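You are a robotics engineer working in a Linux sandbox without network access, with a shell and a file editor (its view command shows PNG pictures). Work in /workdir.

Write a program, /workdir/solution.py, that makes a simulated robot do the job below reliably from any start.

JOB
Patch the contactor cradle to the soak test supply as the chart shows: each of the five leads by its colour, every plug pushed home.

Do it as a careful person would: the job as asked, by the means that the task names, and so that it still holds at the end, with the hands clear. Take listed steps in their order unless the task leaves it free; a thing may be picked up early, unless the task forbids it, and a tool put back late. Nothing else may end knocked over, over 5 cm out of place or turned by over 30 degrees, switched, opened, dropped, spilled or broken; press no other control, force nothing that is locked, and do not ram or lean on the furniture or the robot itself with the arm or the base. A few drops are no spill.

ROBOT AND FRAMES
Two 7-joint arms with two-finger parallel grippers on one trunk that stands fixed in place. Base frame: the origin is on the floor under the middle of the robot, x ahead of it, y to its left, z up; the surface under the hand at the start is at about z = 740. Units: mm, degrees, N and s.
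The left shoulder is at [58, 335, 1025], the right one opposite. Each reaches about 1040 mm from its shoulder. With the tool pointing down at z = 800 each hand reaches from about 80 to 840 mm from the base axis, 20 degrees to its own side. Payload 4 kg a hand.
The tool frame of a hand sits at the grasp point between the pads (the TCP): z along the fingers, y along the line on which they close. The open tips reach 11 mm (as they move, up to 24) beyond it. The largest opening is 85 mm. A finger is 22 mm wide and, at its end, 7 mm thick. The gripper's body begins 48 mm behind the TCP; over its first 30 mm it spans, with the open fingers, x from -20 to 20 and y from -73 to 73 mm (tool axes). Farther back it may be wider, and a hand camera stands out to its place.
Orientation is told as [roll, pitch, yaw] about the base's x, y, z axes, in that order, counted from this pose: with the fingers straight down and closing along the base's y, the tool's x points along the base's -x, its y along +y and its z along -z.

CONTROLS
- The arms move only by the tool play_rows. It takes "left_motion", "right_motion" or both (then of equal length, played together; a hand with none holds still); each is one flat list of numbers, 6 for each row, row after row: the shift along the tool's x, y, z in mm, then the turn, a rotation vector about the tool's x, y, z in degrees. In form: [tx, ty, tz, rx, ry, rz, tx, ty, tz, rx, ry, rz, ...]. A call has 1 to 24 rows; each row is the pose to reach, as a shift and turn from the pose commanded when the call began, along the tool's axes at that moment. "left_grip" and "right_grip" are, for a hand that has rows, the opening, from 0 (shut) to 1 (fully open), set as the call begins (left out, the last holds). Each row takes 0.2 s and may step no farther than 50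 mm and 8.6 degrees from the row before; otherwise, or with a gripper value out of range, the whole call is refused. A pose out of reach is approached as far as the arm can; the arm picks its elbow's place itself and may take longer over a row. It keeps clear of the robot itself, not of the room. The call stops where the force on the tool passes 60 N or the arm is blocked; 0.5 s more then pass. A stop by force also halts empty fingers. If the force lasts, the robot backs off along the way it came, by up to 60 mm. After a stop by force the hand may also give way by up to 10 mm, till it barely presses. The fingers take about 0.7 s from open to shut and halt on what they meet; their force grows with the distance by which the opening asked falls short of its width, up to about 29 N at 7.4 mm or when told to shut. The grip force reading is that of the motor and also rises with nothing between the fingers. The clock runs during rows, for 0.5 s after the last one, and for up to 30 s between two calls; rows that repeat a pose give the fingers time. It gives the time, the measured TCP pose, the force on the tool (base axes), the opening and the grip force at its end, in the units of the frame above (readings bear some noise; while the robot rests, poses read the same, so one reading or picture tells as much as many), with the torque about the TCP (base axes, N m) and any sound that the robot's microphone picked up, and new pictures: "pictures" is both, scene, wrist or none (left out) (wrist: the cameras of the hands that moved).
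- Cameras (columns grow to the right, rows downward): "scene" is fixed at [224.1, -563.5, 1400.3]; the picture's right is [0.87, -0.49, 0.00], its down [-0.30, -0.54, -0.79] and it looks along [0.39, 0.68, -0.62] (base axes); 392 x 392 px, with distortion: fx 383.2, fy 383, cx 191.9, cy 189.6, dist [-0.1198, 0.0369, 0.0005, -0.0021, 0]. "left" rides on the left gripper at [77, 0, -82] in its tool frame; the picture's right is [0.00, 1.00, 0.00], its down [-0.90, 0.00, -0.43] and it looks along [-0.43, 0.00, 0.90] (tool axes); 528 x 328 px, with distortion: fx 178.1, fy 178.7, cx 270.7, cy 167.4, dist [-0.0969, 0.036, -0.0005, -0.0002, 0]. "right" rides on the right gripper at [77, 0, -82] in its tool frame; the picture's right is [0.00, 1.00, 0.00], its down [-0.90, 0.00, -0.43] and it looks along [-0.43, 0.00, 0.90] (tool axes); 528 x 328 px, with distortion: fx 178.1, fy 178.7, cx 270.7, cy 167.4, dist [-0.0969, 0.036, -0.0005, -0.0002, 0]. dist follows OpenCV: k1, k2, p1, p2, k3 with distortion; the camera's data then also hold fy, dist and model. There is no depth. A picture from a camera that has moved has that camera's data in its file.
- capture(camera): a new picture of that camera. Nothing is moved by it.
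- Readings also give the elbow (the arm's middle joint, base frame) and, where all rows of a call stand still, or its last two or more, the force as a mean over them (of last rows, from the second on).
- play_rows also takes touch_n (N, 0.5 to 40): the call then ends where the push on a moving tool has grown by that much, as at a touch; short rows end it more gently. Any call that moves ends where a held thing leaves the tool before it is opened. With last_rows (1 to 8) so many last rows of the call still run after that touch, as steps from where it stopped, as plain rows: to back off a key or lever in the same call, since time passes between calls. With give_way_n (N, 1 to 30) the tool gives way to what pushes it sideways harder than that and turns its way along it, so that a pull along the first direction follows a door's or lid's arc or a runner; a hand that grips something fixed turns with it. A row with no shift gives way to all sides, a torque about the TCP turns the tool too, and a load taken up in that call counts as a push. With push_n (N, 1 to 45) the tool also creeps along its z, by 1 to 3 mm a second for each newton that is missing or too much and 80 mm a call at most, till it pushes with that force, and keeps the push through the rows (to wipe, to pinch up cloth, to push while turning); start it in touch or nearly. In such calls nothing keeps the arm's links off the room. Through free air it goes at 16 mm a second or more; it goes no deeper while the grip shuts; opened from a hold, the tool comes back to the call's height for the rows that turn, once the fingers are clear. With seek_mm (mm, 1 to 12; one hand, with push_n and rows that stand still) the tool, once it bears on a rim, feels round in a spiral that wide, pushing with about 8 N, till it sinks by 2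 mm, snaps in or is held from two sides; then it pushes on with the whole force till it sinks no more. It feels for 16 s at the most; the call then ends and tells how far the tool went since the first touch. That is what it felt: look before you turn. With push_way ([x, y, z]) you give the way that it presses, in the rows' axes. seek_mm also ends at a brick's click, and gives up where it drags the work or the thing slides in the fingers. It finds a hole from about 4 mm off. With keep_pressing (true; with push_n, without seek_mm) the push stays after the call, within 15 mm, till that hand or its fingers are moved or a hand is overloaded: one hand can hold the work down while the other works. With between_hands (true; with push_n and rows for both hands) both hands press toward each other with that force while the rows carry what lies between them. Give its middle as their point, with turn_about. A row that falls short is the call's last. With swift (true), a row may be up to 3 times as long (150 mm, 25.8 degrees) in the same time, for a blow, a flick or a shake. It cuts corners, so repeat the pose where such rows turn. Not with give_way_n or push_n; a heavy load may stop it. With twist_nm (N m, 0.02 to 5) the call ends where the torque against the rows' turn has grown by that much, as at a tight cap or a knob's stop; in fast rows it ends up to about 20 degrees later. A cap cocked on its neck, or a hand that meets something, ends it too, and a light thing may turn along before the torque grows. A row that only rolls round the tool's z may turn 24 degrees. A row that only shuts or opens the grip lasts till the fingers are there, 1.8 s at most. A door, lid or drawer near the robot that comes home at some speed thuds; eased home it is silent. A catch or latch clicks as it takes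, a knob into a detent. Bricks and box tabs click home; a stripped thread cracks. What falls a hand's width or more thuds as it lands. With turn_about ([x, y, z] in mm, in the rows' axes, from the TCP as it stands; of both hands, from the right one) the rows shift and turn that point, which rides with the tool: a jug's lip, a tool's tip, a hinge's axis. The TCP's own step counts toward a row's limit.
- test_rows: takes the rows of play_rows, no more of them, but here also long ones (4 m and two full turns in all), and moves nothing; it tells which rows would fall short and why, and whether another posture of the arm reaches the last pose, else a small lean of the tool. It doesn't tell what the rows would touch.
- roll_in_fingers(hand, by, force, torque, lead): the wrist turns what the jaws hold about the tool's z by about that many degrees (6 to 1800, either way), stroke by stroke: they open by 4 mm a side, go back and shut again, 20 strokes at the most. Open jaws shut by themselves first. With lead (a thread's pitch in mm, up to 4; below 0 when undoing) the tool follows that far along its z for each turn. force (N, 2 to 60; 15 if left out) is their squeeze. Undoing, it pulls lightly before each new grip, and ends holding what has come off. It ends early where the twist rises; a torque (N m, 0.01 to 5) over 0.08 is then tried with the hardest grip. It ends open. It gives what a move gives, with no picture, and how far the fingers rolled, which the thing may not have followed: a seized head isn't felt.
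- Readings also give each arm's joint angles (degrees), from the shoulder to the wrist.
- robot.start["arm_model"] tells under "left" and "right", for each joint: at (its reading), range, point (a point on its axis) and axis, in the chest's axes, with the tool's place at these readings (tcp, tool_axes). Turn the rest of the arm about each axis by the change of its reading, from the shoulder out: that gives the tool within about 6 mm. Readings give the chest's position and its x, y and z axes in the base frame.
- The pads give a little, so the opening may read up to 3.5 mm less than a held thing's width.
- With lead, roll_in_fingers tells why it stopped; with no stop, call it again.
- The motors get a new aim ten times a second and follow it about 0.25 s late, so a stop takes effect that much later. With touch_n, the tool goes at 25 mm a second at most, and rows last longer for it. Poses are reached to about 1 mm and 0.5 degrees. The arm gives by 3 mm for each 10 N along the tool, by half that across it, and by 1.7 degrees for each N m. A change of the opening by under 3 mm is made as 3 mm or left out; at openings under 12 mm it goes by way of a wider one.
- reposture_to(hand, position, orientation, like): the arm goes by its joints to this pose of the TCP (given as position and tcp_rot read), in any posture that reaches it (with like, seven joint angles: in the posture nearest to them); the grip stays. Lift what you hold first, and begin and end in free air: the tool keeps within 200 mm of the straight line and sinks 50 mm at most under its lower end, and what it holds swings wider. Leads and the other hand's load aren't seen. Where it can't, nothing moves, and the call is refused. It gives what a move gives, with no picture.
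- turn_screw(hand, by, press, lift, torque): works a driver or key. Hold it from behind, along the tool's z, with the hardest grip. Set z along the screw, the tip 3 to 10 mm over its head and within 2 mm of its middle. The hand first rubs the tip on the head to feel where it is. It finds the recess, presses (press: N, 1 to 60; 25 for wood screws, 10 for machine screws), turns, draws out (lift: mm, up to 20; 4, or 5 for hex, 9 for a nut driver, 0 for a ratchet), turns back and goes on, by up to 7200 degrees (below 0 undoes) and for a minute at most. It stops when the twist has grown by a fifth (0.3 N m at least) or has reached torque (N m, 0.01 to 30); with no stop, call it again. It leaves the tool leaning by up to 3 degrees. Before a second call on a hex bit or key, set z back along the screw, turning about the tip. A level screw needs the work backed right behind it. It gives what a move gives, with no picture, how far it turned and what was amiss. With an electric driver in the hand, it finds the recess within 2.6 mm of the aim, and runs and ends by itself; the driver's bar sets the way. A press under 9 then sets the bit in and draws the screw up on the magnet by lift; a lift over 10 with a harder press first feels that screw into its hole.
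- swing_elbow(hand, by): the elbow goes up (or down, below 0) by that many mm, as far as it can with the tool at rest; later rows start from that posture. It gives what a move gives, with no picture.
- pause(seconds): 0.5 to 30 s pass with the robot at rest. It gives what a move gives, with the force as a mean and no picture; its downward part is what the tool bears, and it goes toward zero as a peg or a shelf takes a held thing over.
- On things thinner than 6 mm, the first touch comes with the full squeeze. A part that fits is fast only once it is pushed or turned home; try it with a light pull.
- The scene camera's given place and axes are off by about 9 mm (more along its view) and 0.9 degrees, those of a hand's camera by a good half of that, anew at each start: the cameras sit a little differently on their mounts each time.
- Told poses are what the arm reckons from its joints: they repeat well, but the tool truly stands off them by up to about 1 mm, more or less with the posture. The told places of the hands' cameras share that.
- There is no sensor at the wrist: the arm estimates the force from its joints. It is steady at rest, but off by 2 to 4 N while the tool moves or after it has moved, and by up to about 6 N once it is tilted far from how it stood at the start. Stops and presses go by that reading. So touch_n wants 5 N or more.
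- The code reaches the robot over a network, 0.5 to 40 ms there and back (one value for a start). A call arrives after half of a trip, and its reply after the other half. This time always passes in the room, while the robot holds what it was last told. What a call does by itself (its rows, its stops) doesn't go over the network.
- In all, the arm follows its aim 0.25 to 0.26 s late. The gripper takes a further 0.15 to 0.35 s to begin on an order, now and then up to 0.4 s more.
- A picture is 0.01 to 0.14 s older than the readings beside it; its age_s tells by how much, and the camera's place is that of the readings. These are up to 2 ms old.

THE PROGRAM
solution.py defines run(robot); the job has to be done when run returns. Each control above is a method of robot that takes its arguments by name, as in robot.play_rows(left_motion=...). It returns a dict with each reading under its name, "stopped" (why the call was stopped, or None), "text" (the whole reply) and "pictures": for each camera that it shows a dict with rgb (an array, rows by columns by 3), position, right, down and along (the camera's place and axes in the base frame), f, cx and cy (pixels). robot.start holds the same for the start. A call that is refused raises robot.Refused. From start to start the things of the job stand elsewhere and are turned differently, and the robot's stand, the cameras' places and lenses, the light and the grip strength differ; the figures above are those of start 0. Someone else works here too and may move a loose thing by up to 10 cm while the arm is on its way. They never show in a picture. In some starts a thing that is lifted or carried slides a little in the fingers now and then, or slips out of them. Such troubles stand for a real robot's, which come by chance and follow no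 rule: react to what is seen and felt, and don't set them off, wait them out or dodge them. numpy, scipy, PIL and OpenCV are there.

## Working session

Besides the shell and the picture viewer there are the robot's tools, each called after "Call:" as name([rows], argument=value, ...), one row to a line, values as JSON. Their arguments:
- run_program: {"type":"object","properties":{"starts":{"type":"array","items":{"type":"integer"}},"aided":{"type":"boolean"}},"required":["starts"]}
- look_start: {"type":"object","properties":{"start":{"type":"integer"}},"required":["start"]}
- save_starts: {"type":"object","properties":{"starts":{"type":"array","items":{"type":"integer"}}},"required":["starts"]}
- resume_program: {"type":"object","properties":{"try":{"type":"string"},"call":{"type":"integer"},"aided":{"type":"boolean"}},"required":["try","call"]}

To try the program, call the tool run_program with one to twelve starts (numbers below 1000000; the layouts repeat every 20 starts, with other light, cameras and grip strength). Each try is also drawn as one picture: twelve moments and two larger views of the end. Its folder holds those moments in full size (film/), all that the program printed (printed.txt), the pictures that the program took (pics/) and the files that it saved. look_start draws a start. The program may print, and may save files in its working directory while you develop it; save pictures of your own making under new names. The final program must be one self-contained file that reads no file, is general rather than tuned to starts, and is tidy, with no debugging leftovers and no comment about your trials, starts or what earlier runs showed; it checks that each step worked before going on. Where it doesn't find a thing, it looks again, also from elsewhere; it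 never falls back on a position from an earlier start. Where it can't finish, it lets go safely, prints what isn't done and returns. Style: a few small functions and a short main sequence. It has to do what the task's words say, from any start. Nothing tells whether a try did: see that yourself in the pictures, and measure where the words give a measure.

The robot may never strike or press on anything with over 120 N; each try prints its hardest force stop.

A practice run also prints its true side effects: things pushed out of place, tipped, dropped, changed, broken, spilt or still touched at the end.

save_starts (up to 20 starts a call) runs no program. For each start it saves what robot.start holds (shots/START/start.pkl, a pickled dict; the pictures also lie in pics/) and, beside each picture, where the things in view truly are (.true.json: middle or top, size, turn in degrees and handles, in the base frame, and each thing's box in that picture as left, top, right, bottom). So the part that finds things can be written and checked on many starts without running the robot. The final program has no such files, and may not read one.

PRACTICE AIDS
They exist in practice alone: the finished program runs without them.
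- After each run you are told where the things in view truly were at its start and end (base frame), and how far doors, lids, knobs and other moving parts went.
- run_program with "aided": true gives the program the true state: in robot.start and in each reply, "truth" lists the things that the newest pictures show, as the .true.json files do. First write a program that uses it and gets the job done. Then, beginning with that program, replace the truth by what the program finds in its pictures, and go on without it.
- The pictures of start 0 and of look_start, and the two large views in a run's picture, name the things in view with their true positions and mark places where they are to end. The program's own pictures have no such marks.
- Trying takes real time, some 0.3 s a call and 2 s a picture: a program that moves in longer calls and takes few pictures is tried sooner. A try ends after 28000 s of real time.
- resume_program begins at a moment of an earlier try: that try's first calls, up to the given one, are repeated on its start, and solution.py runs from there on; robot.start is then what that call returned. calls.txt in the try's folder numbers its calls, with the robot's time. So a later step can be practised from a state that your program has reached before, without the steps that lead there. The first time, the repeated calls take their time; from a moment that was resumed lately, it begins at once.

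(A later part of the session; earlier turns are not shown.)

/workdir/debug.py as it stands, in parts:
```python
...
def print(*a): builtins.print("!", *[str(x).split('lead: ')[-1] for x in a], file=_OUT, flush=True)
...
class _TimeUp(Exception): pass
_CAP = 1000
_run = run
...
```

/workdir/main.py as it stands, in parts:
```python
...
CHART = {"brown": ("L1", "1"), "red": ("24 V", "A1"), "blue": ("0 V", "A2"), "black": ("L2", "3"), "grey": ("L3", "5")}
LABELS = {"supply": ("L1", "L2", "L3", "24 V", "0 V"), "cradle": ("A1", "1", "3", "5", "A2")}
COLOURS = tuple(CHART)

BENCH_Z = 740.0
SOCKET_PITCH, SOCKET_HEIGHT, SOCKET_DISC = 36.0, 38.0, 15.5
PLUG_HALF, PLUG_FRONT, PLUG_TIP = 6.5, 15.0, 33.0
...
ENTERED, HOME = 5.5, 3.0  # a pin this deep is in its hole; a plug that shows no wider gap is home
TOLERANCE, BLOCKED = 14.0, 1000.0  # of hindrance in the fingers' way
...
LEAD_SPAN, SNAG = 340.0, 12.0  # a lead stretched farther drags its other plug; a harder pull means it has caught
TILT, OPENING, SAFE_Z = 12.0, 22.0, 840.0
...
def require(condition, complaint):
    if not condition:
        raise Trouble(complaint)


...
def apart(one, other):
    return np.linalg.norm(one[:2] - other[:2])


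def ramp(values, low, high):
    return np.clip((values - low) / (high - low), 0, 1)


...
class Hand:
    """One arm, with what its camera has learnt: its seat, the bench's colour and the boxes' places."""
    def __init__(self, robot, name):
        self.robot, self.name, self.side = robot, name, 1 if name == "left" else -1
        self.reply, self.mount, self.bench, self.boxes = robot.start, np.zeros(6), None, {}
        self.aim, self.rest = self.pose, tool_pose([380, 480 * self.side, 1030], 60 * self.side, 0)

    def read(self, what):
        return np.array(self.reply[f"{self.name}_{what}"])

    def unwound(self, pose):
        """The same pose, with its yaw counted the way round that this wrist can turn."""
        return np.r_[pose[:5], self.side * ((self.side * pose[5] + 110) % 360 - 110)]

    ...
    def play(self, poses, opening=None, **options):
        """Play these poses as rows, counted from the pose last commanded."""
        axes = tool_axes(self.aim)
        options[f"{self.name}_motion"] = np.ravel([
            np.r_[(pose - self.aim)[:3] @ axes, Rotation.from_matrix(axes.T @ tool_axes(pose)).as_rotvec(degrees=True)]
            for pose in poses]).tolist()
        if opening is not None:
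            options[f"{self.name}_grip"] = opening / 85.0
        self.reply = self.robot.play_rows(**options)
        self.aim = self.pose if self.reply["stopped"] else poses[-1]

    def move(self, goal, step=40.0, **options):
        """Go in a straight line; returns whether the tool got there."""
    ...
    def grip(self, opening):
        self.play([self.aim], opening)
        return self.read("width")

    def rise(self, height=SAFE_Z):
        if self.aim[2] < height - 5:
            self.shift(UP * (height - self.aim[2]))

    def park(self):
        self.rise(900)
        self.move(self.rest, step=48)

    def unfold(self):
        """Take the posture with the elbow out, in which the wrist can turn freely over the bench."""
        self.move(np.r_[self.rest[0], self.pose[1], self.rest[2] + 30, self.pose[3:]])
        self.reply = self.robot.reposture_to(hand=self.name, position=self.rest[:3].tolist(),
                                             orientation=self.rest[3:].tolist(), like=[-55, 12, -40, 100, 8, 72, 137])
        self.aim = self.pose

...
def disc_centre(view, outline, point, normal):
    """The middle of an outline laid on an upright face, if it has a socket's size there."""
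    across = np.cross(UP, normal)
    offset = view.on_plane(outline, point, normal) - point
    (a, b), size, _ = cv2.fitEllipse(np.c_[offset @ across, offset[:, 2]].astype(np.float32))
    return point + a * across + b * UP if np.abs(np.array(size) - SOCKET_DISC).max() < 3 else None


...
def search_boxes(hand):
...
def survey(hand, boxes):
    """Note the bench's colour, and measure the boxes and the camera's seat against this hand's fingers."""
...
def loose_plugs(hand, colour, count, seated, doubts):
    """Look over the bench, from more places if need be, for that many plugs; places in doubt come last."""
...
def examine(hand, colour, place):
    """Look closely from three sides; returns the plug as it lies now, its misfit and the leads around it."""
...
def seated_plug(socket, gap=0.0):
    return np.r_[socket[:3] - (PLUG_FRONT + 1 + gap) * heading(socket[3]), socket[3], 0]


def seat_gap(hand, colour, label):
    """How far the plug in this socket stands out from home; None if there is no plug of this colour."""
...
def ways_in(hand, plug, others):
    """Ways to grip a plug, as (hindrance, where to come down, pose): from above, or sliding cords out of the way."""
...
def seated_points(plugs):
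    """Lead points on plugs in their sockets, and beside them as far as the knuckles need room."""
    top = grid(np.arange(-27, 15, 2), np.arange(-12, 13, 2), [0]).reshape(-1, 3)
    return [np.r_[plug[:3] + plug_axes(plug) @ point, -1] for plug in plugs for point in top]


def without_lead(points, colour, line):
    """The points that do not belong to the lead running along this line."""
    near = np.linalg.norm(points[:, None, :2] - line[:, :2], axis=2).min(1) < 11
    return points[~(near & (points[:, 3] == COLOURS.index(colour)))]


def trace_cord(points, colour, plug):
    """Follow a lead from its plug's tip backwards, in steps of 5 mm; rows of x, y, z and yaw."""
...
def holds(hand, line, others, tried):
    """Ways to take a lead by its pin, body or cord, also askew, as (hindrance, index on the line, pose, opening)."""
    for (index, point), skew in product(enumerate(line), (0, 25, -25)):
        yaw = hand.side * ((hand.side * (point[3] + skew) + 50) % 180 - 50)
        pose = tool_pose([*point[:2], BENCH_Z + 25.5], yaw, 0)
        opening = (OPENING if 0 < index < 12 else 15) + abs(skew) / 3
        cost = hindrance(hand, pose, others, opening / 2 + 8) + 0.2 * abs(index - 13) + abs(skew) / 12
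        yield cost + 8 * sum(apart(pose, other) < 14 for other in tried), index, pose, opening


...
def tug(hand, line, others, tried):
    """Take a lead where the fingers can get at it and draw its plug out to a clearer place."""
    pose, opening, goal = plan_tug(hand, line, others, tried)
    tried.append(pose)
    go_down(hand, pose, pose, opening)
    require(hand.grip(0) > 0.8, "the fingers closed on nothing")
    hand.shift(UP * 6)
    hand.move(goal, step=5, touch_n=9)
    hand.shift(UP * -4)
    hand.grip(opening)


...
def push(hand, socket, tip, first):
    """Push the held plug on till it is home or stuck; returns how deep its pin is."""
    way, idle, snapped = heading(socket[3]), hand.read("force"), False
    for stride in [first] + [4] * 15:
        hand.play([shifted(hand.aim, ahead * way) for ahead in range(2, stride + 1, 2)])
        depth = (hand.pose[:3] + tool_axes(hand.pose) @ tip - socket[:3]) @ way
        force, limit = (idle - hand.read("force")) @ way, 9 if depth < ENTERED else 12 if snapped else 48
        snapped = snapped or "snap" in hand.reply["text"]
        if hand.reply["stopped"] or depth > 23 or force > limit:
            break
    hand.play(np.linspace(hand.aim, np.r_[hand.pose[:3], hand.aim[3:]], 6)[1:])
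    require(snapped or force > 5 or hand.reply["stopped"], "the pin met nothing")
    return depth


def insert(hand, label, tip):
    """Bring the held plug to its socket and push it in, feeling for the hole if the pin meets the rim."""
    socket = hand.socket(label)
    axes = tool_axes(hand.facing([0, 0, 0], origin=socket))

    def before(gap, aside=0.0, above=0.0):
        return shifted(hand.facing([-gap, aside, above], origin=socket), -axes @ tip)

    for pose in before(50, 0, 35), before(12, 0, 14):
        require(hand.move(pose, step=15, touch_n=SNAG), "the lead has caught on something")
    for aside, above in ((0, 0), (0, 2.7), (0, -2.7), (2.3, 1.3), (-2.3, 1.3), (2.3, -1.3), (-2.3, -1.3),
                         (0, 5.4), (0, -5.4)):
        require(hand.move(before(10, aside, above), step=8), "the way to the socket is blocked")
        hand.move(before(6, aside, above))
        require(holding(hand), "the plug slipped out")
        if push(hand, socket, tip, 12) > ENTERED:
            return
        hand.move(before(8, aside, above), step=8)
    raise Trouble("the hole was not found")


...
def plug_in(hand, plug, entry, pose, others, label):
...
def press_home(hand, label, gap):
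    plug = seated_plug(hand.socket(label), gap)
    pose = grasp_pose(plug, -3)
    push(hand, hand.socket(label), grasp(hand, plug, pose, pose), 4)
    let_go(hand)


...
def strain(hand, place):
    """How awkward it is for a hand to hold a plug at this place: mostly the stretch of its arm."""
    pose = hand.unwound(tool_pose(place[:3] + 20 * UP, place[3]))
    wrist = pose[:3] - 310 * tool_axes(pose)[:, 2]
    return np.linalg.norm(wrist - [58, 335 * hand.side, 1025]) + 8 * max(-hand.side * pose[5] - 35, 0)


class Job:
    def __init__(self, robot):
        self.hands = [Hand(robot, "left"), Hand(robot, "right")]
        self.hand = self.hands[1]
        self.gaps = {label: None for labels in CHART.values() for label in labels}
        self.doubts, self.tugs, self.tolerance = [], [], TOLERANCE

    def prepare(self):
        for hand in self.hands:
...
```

```bash
cd /workdir && sed -n 305,530p main.py
```

```text
        box = np.r_[(left + right) / 2, bearing(span) - 90]
        gaps = np.linalg.norm(np.linspace(left, right, 5)[:, None] - points, axis=2)
        if gaps.min(1).max() < 4 and all(disc_centre(view, outlines[i], points[i], heading(box[3])) is not None
                                         for i in gaps.argmin(1)):
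            top = np.linspace(left, right, 40) + 32 * UP + 15 * heading(box[3])
            _, green, blue = np.nanmedian(view.sample(view.rgb, top), axis=0)
            boxes["cradle" if blue > 1.1 * green else "supply"] = box
    return boxes


def search_boxes(hand):
    boxes = {}
    for x, y in ((440, -30), (440, -130), (440, 100), (390, 0), (470, -80), (470, 50), (390, 130), (390, -130)):
        boxes.update(find_boxes(hand.look(tool_pose([x, y, 930], 0, 28), opening=85)))
        if len(boxes) == 2:
            return boxes
    raise Trouble("the sockets were not found")


def sight_sockets(view, boxes):
    """The free sockets in a view, as (box, index, pixel)."""
    seen = []
    for outline, (name, box) in product(dark_discs(view), boxes.items()):
        centre = disc_centre(view, outline, box[:3], heading(box[3]))
        if centre is not None:
            gaps = np.linalg.norm((box_sockets(box) - centre) * [1, 1, 0.5], axis=1)
            if gaps.min() < 17:
                seen.append((name, gaps.argmin(), view.project(centre)))
    return seen


def finger_offset(view, rgb, pose):
    """How far beside the tool's axis the middle between the fingers shows."""
    across, edges = np.arange(12, 24.5, 0.1), []
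    for side in (1, -1):
        points = pose[:3] + grid([11], side * across, np.arange(12, 20))[0] @ tool_axes(pose).T
        profile = cv2.GaussianBlur(view.sample(rgb, points).mean((1, 2)), (1, 31), 0)[:, 0]
        edges.append(side * across[np.gradient(profile).argmax()])
    return np.mean(edges)


def fit_boxes(pictures, mount, boxes):
    """The camera's seat and the boxes' places that explain best where the sockets show."""
    sights = [(picture, sight_sockets(View(picture, mount), boxes)) for picture in pictures]
    require(all(sum(sight[0] == name for _, seen in sights for sight in seen) >= 4 for name in boxes),
            "too few sockets could be measured")

    def unpack(values):
        return values[:6], dict(zip(boxes, values[6:].reshape(-1, 4)))

    def errors(values):
        seat, guess = unpack(values)
        out = [seat / [30, 30, 30, 3, 3, 3], [box[2] - BENCH_Z - SOCKET_HEIGHT for box in guess.values()]]
        for picture, seen in sights:
            view = View(picture, seat)
            out += [view.project(box_sockets(guess[name])[index]) - pixel for name, index, pixel in seen]
        return np.concatenate(out)

    return unpack(least_squares(errors, np.r_[mount, np.ravel(list(boxes.values()))], loss="soft_l1").x)


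def survey(hand, boxes):
    """Note the bench's colour, and measure the boxes and the camera's seat against this hand's fingers."""
    hand.boxes = boxes
    views = [hand.look(hand.facing([-170, hand.side * aside, 90], tilt=0), opening=OPENING) for aside in (85, 60, 35)]
    bench = hand.middle[:3] + grid(np.arange(-260, -130, 4), np.arange(-100, 100, 4), [-SOCKET_HEIGHT])
    hand.bench = np.nanmedian([view.sample(view.rgb, bench) for view in views], axis=(0, 1, 2, 3))
    pictures = [hand.look(hand.facing([-back, hand.side * aside, height], hand.side * yaw, tilt), opening=85).picture
                for back, aside, height, yaw, tilt in SURVEY_POSES]
    mount, boxes = fit_boxes(pictures, *fit_boxes(pictures, hand.mount, boxes))
    offset = finger_offset(View(views[0].picture, mount), np.max([view.rgb for view in views], axis=0), views[0].pose)
    hand.mount = mount - [offset, 0, 0, 0, 0, 0]
    hand.boxes = {name: shifted(box, -offset * heading(box[3] + 90)) for name, box in boxes.items()}


# ---------------------------------------------------------------- finding plugs and cords

def shades_at(views, hand, points):
    """Each view's lead shades at these points; NaN where the fingers or the boxes are in line with them."""
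    out = []
    for view in views:
        shades = view.sample(view.shades, points)
        rays = (view.origin - points) / (view.origin - points)[..., 2:]
        for rise in (BENCH_Z - 2 - points[..., 2:], 25, 60):
            shades[in_boxes(hand.boxes, points + rise * rays)] = np.nan
        shades[hand.place(points)[..., 1] < SIDE_TABLE, COLOURS.index("grey")] = 0
        out.append(shades)
    return np.array(out)


def plug_template(yaw):
    """Weights, on a 2 mm raster, that favour a plug's body with its cord behind it and nothing around it."""
    along, aside = np.moveaxis(grid(*[np.arange(-46, 47, 2)] * 2) @ turn("z", yaw)[:2, :2], -1, 0)
    template = 0
    for start, end, inner, outer, weight in ((-13, 13, -9, 5, 1), (-40, -18, -9, 3, 0.4), (21, 45, -9, 9, -0.8),
                                             (-30, 20, 13, 19, -0.8), (-45, -24, 6, 12, -0.4)):
        part = (ramp(along, start - 1, start + 1) * ramp(along, end + 1, end - 1)
                * ramp(abs(aside), inner - 1, inner + 1) * ramp(abs(aside), outer + 1, outer - 1))
        template = template + weight * part / part.sum()
    return template


def find_plugs(views, hand, colour, centre, reach):
    """What looks like plugs of this colour on the bench around a place, as (score, plug), the clearest first."""
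    points = grid(*[np.arange(c - r, c + r, 2.0) for c, r in zip(centre, reach)], [BENCH_Z + PLUG_HALF])[:, :, 0]
    seen = shades_at(views, hand, points)[..., COLOURS.index(colour)]
    shade = (np.nansum(seen, 0) / np.maximum(np.isfinite(seen).sum(0), 1)).astype(np.float32)
    yaws = np.arange(-180, 180, 10)
    scores = np.dstack([cv2.filter2D(shade, -1, plug_template(yaw), borderType=cv2.BORDER_REPLICATE) for yaw in yaws])
    best, found = scores.max(-1), []
    while best.max() > 0.45:
        at = np.unravel_index(best.argmax(), best.shape)
        plug = np.r_[points[at], yaws[scores[at].argmax()], 0]
        found.append((best[at], plug))
        best[(abs((points - points[at]) @ plug_axes(plug)) < [35, 11, 1]).all(-1)] = 0
    return found


def block_cover(view, pixels, plug, start, end, half):
    """How much a square block along the plug's axis covers each pixel."""
    outline = view.outline(plug, start, end, half)
    edges = np.roll(outline, -1, 0) - outline
    normals = np.c_[edges[:, 1], -edges[:, 0]] / np.linalg.norm(edges, axis=1)[:, None]
    return ramp((pixels @ normals.T - (outline * normals).sum(1)).max(1), 1.2, -1.2)


def fit_plug(views, colour, guess, spread, span=(-38, 38)):
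    """Match a plug's outline to the views; returns it with its misfit. The rows of spread are its ways to move."""
    patches = []
    for view in views:
        pixels = grid(np.arange(view.shades.shape[1]), np.arange(len(view.shades))).reshape(-1, 2)
        pixels = pixels[block_cover(view, pixels, guess, *span, 11) > 0]
        shades = dict(zip(COLOURS, view.shades[pixels[:, 1], pixels[:, 0]].T))
        clear = np.maximum(1 - sum(shade for name, shade in shades.items() if name not in (colour, "grey")), 0)
        patches.append((view, pixels, shades[colour], shades["grey"], clear))

    def errors(values):
        plug, out = guess + values @ spread, [values]
        for view, pixels, own, metal, clear in patches:
            body = np.max([block_cover(view, pixels, plug, *block) for block in PLUG_BLOCKS], axis=0)
            pin = block_cover(view, pixels, plug, PLUG_FRONT, PLUG_TIP, 1.5) * (1 - body)
            out += [clear * (body + pin - own)] if colour == "grey" else [clear * (1 - metal) * (body - own),
                                                                          clear * (pin - metal)]
        return np.concatenate(out)

    fit = least_squares(errors, np.zeros(len(spread)), max_nfev=25)
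    return guess + fit.x @ spread, fit.cost


def lead_points(views, hand, centre):
    """The points around a place at which all views agree on a lead, as rows of x, y, z and the colour's index."""
    heights = BENCH_Z + np.arange(-6, 66, 3)
    points = grid(np.arange(-130, 90, 2) + centre[0], np.arange(-120, 120, 2) + centre[1], heights)
    seen = shades_at(views, hand, points)
    solid = np.where(np.isfinite(seen).sum(0) > 1, np.fmin.reduce(seen), 0)
    i, j, colour = np.nonzero(solid[:, :, 2:].max(2) > 0.5)
    weight = solid[i, j, :, colour] ** 3
    return np.c_[points[i, j, 0, :2], weight @ heights / weight.sum(1), colour]


def loose_plugs(hand, colour, count, seated, doubts):
    """Look over the bench, from more places if need be, for that many plugs; places in doubt come last."""
    found = []
    for places in (((-150, -60, 0), (-90, 90, 12)), ((-110, 200, 12), (-200, 160, 0)),
                   ((-110, -160, 12), (-220, -120, 0))):
        views = [hand.look(hand.facing([x, y, 170], tilt=tilt), opening=OPENING).without(colour, seated)
                 for x, y, tilt in places]
        for score, plug in find_plugs(views, hand, colour, hand.middle[:2] + [-120, 40], (195, 330)):
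            score -= 0.15 * sum(apart(plug, doubt) < 20 for doubt in doubts) + 0.5 * (hand.outside(plug) > 0)
            found.append((score, plug))
        found.sort(key=lambda pair: -pair[0])
        found = [pair for i, pair in enumerate(found) if all(apart(pair[1], other) > 12 for _, other in found[:i])]
        if sum(score > 0.75 for score, _ in found) >= count:
            break
    return [plug for score, plug in found[:count] if score > min(0.75, found[0][0] - 0.1)]


def examine(hand, colour, place):
    """Look closely from three sides; returns the plug as it lies now, its misfit and the leads around it."""
    ahead, across, _ = hand.place(place)
    views = [hand.look(hand.facing([min(ahead + dx, -40), np.clip(across + dy, -290, 370), 55], tilt=tilt),
                       opening=OPENING) for dx, dy, tilt in ((-12, -55, 23), (55, 0, -5), (-12, 55, 23))]
    score, guess = max(((score - apart(plug, place) / 80, plug) for score, plug in find_plugs(
        views, hand, colour, place[:2], (80, 80))), key=lambda pair: pair[0], default=(0, None))
    require(score > 0.55, "the plug is not where it was seen")
    plug, misfit = min((fit_plug(views, colour, guess + [0, 0, 0, way, 0], np.diag([5, 5, 2, 10, 5]))
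                        for way in (0, 180)), key=lambda fit: fit[1])
    if abs(plug[4]) < 4.5 and plug[2] < BENCH_Z + PLUG_HALF + 1.5:
        flat = np.r_[plug[:2], BENCH_Z + PLUG_HALF, plug[3], 0]
        plug, _ = fit_plug(views, colour, flat, np.diag([5, 5, 0, 10, 0]))
    return plug, misfit, lead_points([view.without(colour, [plug]) for view in views], hand, plug)


def seated_plug(socket, gap=0.0):
    return np.r_[socket[:3] - (PLUG_FRONT + 1 + gap) * heading(socket[3]), socket[3], 0]


def seat_gap(hand, colour, label):
    """How far the plug in this socket stands out from home; None if there is no plug of this colour."""
    socket = hand.socket(label)
    views = [hand.look(hand.facing([-20, aside, 68], origin=socket), opening=OPENING) for aside in (-18, 18)]
    home, way, gaps = seated_plug(socket), heading(socket[3]), np.arange(-4, 22)
    rear = home[:3] - np.outer(gaps, way)[:, None] + grid(
        np.arange(-14, -2, 2), (-4.5, 4.5), [0]).reshape(-1, 3) @ plug_axes(home).T
    fill = np.nan_to_num([view.sample(view.shades, rear)[..., COLOURS.index(colour)] for view in views]).mean((0, 2))
    free = [box_sockets(hand.boxes[name])[i] for view in views for name, i, _ in sight_sockets(view, hand.boxes)]
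    if fill.max() < 0.45 or any(apart(socket, other) < 1 for other in free):
        return None
    guess = seated_plug(socket, max(gaps[fill > 0.85 * fill.max()].max() - 3, 0))
    spread = np.array([np.r_[3 * way, 0, 0], np.r_[0.3 * heading(socket[3] + 90), 0, 0]])
    return (home - fit_plug(views, colour, guess, spread, span=(-26, 20))[0])[:3] @ way


# ---------------------------------------------------------------- handling

def hindrance(hand, pose, points, half_width=19):
    """How much is in the fingers' way on going down to this pose; cords flat on the bench count little."""
    if in_boxes(hand.boxes, pose[:3] + GRIPPER @ tool_axes(pose).T, margin=3).any():
        return BLOCKED
    tip = pose[:3] + tool_axes(pose) @ [0, 0, 24]
    along, aside, height = ((points[:, :3] - tip) @ turn("z", pose[5])).T
    flare, lean = np.outer((0.22, np.sin(np.radians(pose[4]))), np.maximum(height, 0))
    under = (along < 13) & (along > lean - 13) & (abs(aside) < half_width + flare)
    return np.sum(under * (0.05 + ramp(height, -4, 2)))
```

```bash
cd /workdir && grep -h "^H " runs/014_start*/log.txt runs/013_start*/log.txt | awk '{$2="";print}' | sort | uniq -c; python - <<'E'
import re
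s=open('main.py').read()
def rep(a,b):
    global s
    assert s.count(a)==1,(a,s.count(a))
    s=s.replace(a,b)
rep("36.0, 38.0, 15.5","36.0, 38.0, 14.5")
rep("- SOCKET_DISC).max() < 3 else","- SOCKET_DISC).max() < 4.5 else")
rep("opening = (OPENING if 0 < index < 12 else 15) + abs(skew) / 3","opening = (OPENING if 0 < index < 12 or skew and index < 14 else 15) + abs(skew) / 3")
rep("yield cost + 8 * sum(apart(pose, other) < 14 for other in tried), index, pose, opening","yield cost + 10 * sum(apart(pose, other) < 14 for other in tried) ** 2, index, pose, opening")
rep("hand.move(goal, step=5, touch_n=9)","hand.move(goal, step=5, touch_n=6.5)")
rep('"the lead has caught on something"','"the plug has slipped or its lead has caught"')
rep('''        self.reply, self.mount, self.bench, self.boxes = robot.start, np.zeros(6), None, {}
''','''        self.reply, self.mount, self.bench, self.boxes, self.popped = robot.start, np.zeros(6), None, {}, False
''')
rep('''        self.reply = self.robot.play_rows(**options)
''','''        self.reply = self.robot.play_rows(**options)
        self.popped = self.popped or self.heard("pop")
''')
rep('''    def unwound(self, pose):''','''    def heard(self, sound):
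        return any(line.startswith("heard") and sound in line for line in self.reply["text"].splitlines())

    def unwound(self, pose):''')
rep('snapped or "snap" in hand.reply["text"]','snapped or hand.heard("snap")')
a=s.index('class Job:')
s=s[:a]+'''class Lead:
    """A lead, and what has been tried with it."""

    def __init__(self, colour):
        self.colour, self.attempts, self.tolerance, self.doubts, self.tugs = colour, 0, TOLERANCE, [], []


class Job:
    def __init__(self, robot):
        self.hands = [Hand(robot, "left"), Hand(robot, "right")]
        self.hand = self.hands[1]
        self.gaps = dict.fromkeys(LEAD_OF)

    def prepare(self):
        for hand in self.hands:
            hand.unfold()
        survey(self.hand, search_boxes(self.hand))
        survey(self.use(self.hands[0]), self.hands[1].boxes)

    def use(self, hand):
        if hand is not self.hand:
            self.hand.park()
            self.hand = hand
        return hand

    def best_hand(self, *places):
        """The hand that reaches these places best, with a leaning to the one at work."""
        return self.use(min(self.hands, key=lambda hand: max(520, *(strain(hand, place) for place in places))
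                            - 20 * (hand is self.hand)))

    def inspect(self, *labels):
        for label in sorted(labels, key=lambda label: -self.hand.side * self.hand.socket(label)[1]):
            if strain(self.hand, self.hand.socket(label)) > 660:
                self.best_hand(self.hand.socket(label))
            self.gaps[label] = seat_gap(self.hand, LEAD_OF[label], label)

    def missing(self, labels):
        return [label for label in labels if self.gaps[label] is None or self.gaps[label] > HOME]

    def filled(self, labels):
        return [label for label in labels if self.gaps[label] is not None]

    def seated(self, labels):
        return [seated_plug(self.hand.socket(label)) for label in self.filled(labels)]

    def next_plug(self, lead):
        """A plug and its socket, such that it neither passes over its mate, drags it along nor twists the lead."""
        sockets = {label: self.hand.socket(label) for label in self.missing(CHART[lead.colour])}
        plugs = loose_plugs(self.hand, lead.colour, len(sockets), self.seated(CHART[lead.colour]), lead.doubts)
        require(plugs, "no loose plug was found")
        twist = 100 if len(self.missing(LEAD_OF)) > 2 else 10  # a twisted lead stands up in the way of the next

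        def cost(pair):
            plug, socket = pair[0], sockets[pair[1]]
            total = abs(socket[1] - plug[1]) / 10
            for mate, other in product(plugs, sockets.values()):
                if mate is not plug and other is not socket:
                    side = np.sign(plug[1] - mate[1])
                    total += BLOCKED * (side * (socket[1] - mate[1]) < 15) + twist * (side * (socket[1] - other[1]) < 0)
                    total += max(apart(mate, socket) - LEAD_SPAN, 0)
            return total

        return min(product(plugs, sockets), key=cost)

    def press(self, label):
        """Press a plug that seems to stand out; what little gap still shows after that is a lead lying under it."""
        gap, self.gaps[label] = self.gaps[label], None
        try:
            press_home(self.best_hand(self.hand.socket(label)), label, gap)
        finally:
            self.inspect(label)
        if self.filled([label]) and self.gaps[label] < 2 * HOME:
            self.gaps[label] = 0.0

    def advance(self, lead):
        """Seat one plug of a lead, or draw it clear if more than the tolerance is in the fingers' way."""
        for label in self.filled(self.missing(CHART[lead.colour])):
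            return self.press(label)
        place, label = self.next_plug(lead)
        hand = self.best_hand(place, self.hand.socket(label))
        lead.doubts.append(place)
        plug, misfit, points = examine(hand, lead.colour, place)
        line = trace_cord(points, lead.colour, plug)
        others = np.vstack([without_lead(points, lead.colour, line), *seated_points(self.seated(LEAD_OF))])
        cost, entry, pose = min(ways_in(hand, plug, others), key=lambda way: way[0])
        if cost + 16 * ramp(misfit, 350, 600) > lead.tolerance:
            lead.tolerance = max(lead.tolerance, 6) + 8
            tug(hand, line, others, lead.tugs)
        else:
            lead.tolerance -= 9
            plug_in(hand, plug, entry, pose, others, label)
            lead.tolerance = TOLERANCE
            self.inspect(label)
        lead.doubts.pop()

    def patch(self):
        """Work through the leads in turn, going back to one that is heard coming out."""
        leads = [Lead(colour) for colour in CHART]
        while due := [lead for lead in leads if self.missing(CHART[lead.colour]) and lead.attempts < 10]:
            due[0].attempts += 1
            try:
                self.advance(due[0])
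            except Trouble as trouble:
                print(f"{due[0].colour} lead: {trouble}")
                self.hand.grip(OPENING)
            self.hand.rise()
            if self.hand.popped:
                self.hand.popped = False
                self.inspect(*self.filled(LEAD_OF))


def run(robot):
    job = Job(robot)
    try:
        job.prepare()
        for _ in range(3):
            job.patch()
            job.inspect(*LEAD_OF)
            if not job.missing(LEAD_OF):
                break
    except (Trouble, robot.Refused) as trouble:
        print(f"Stopped: {trouble}")
    job.hand.park()
    for label in job.missing(LEAD_OF):
        print(f"Not done: the {LEAD_OF[label]} lead is not home in socket {label}.")
'''
rep('''COLOURS = tuple(CHART)
''','''COLOURS = tuple(CHART)
LEAD_OF = {label: colour for colour, labels in CHART.items() for label in labels}
''')
open('main.py','w').write(s)
E
grep -n "heard" runs/014_start0/log.txt | grep -v "heard: snap" | cut -c1-220 | head
```

```text
      2 H  insert heard: thud
      1 H  plug_in heard: thud
      1 H  tug heard: pop
597:  696 l 847s tug [498.  217.3 771.5   0.    0.   52. ] e [ 0.6 -0.   0.1  0.  -0.1  0. ] F [-0.6 -0.9  0.3] w 3.1  heard: pop
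598:H 696 tug heard: pop
```

```bash
cd /workdir && ls runs | grep -E "^01[1-4]" | tr '\n' ' '; sed -i 's/^_CAP = 1000/_CAP = 1300/' debug.py; cat main.py debug.py > solution.py; python -c "import solution" ; python -m pyflakes main.py 2>&1 | head; awk 'length>120' main.py
```

```text
011_start0 011_start13 011_start16 011_start2 011_start5 011_start9 012_start0 012_start13 012_start16 012_start2 012_start5 012_start9 013_start0 013_start1 013_start12 013_start14 013_start16 013_start19 013_start3 013_start7 014_start0 014_start23 014_start24 014_start26 014_start28 014_start30 014_start31 014_start32 014_start35 014_start36 014_start37 014_start38 
python3.13: No module named pyflakes
```

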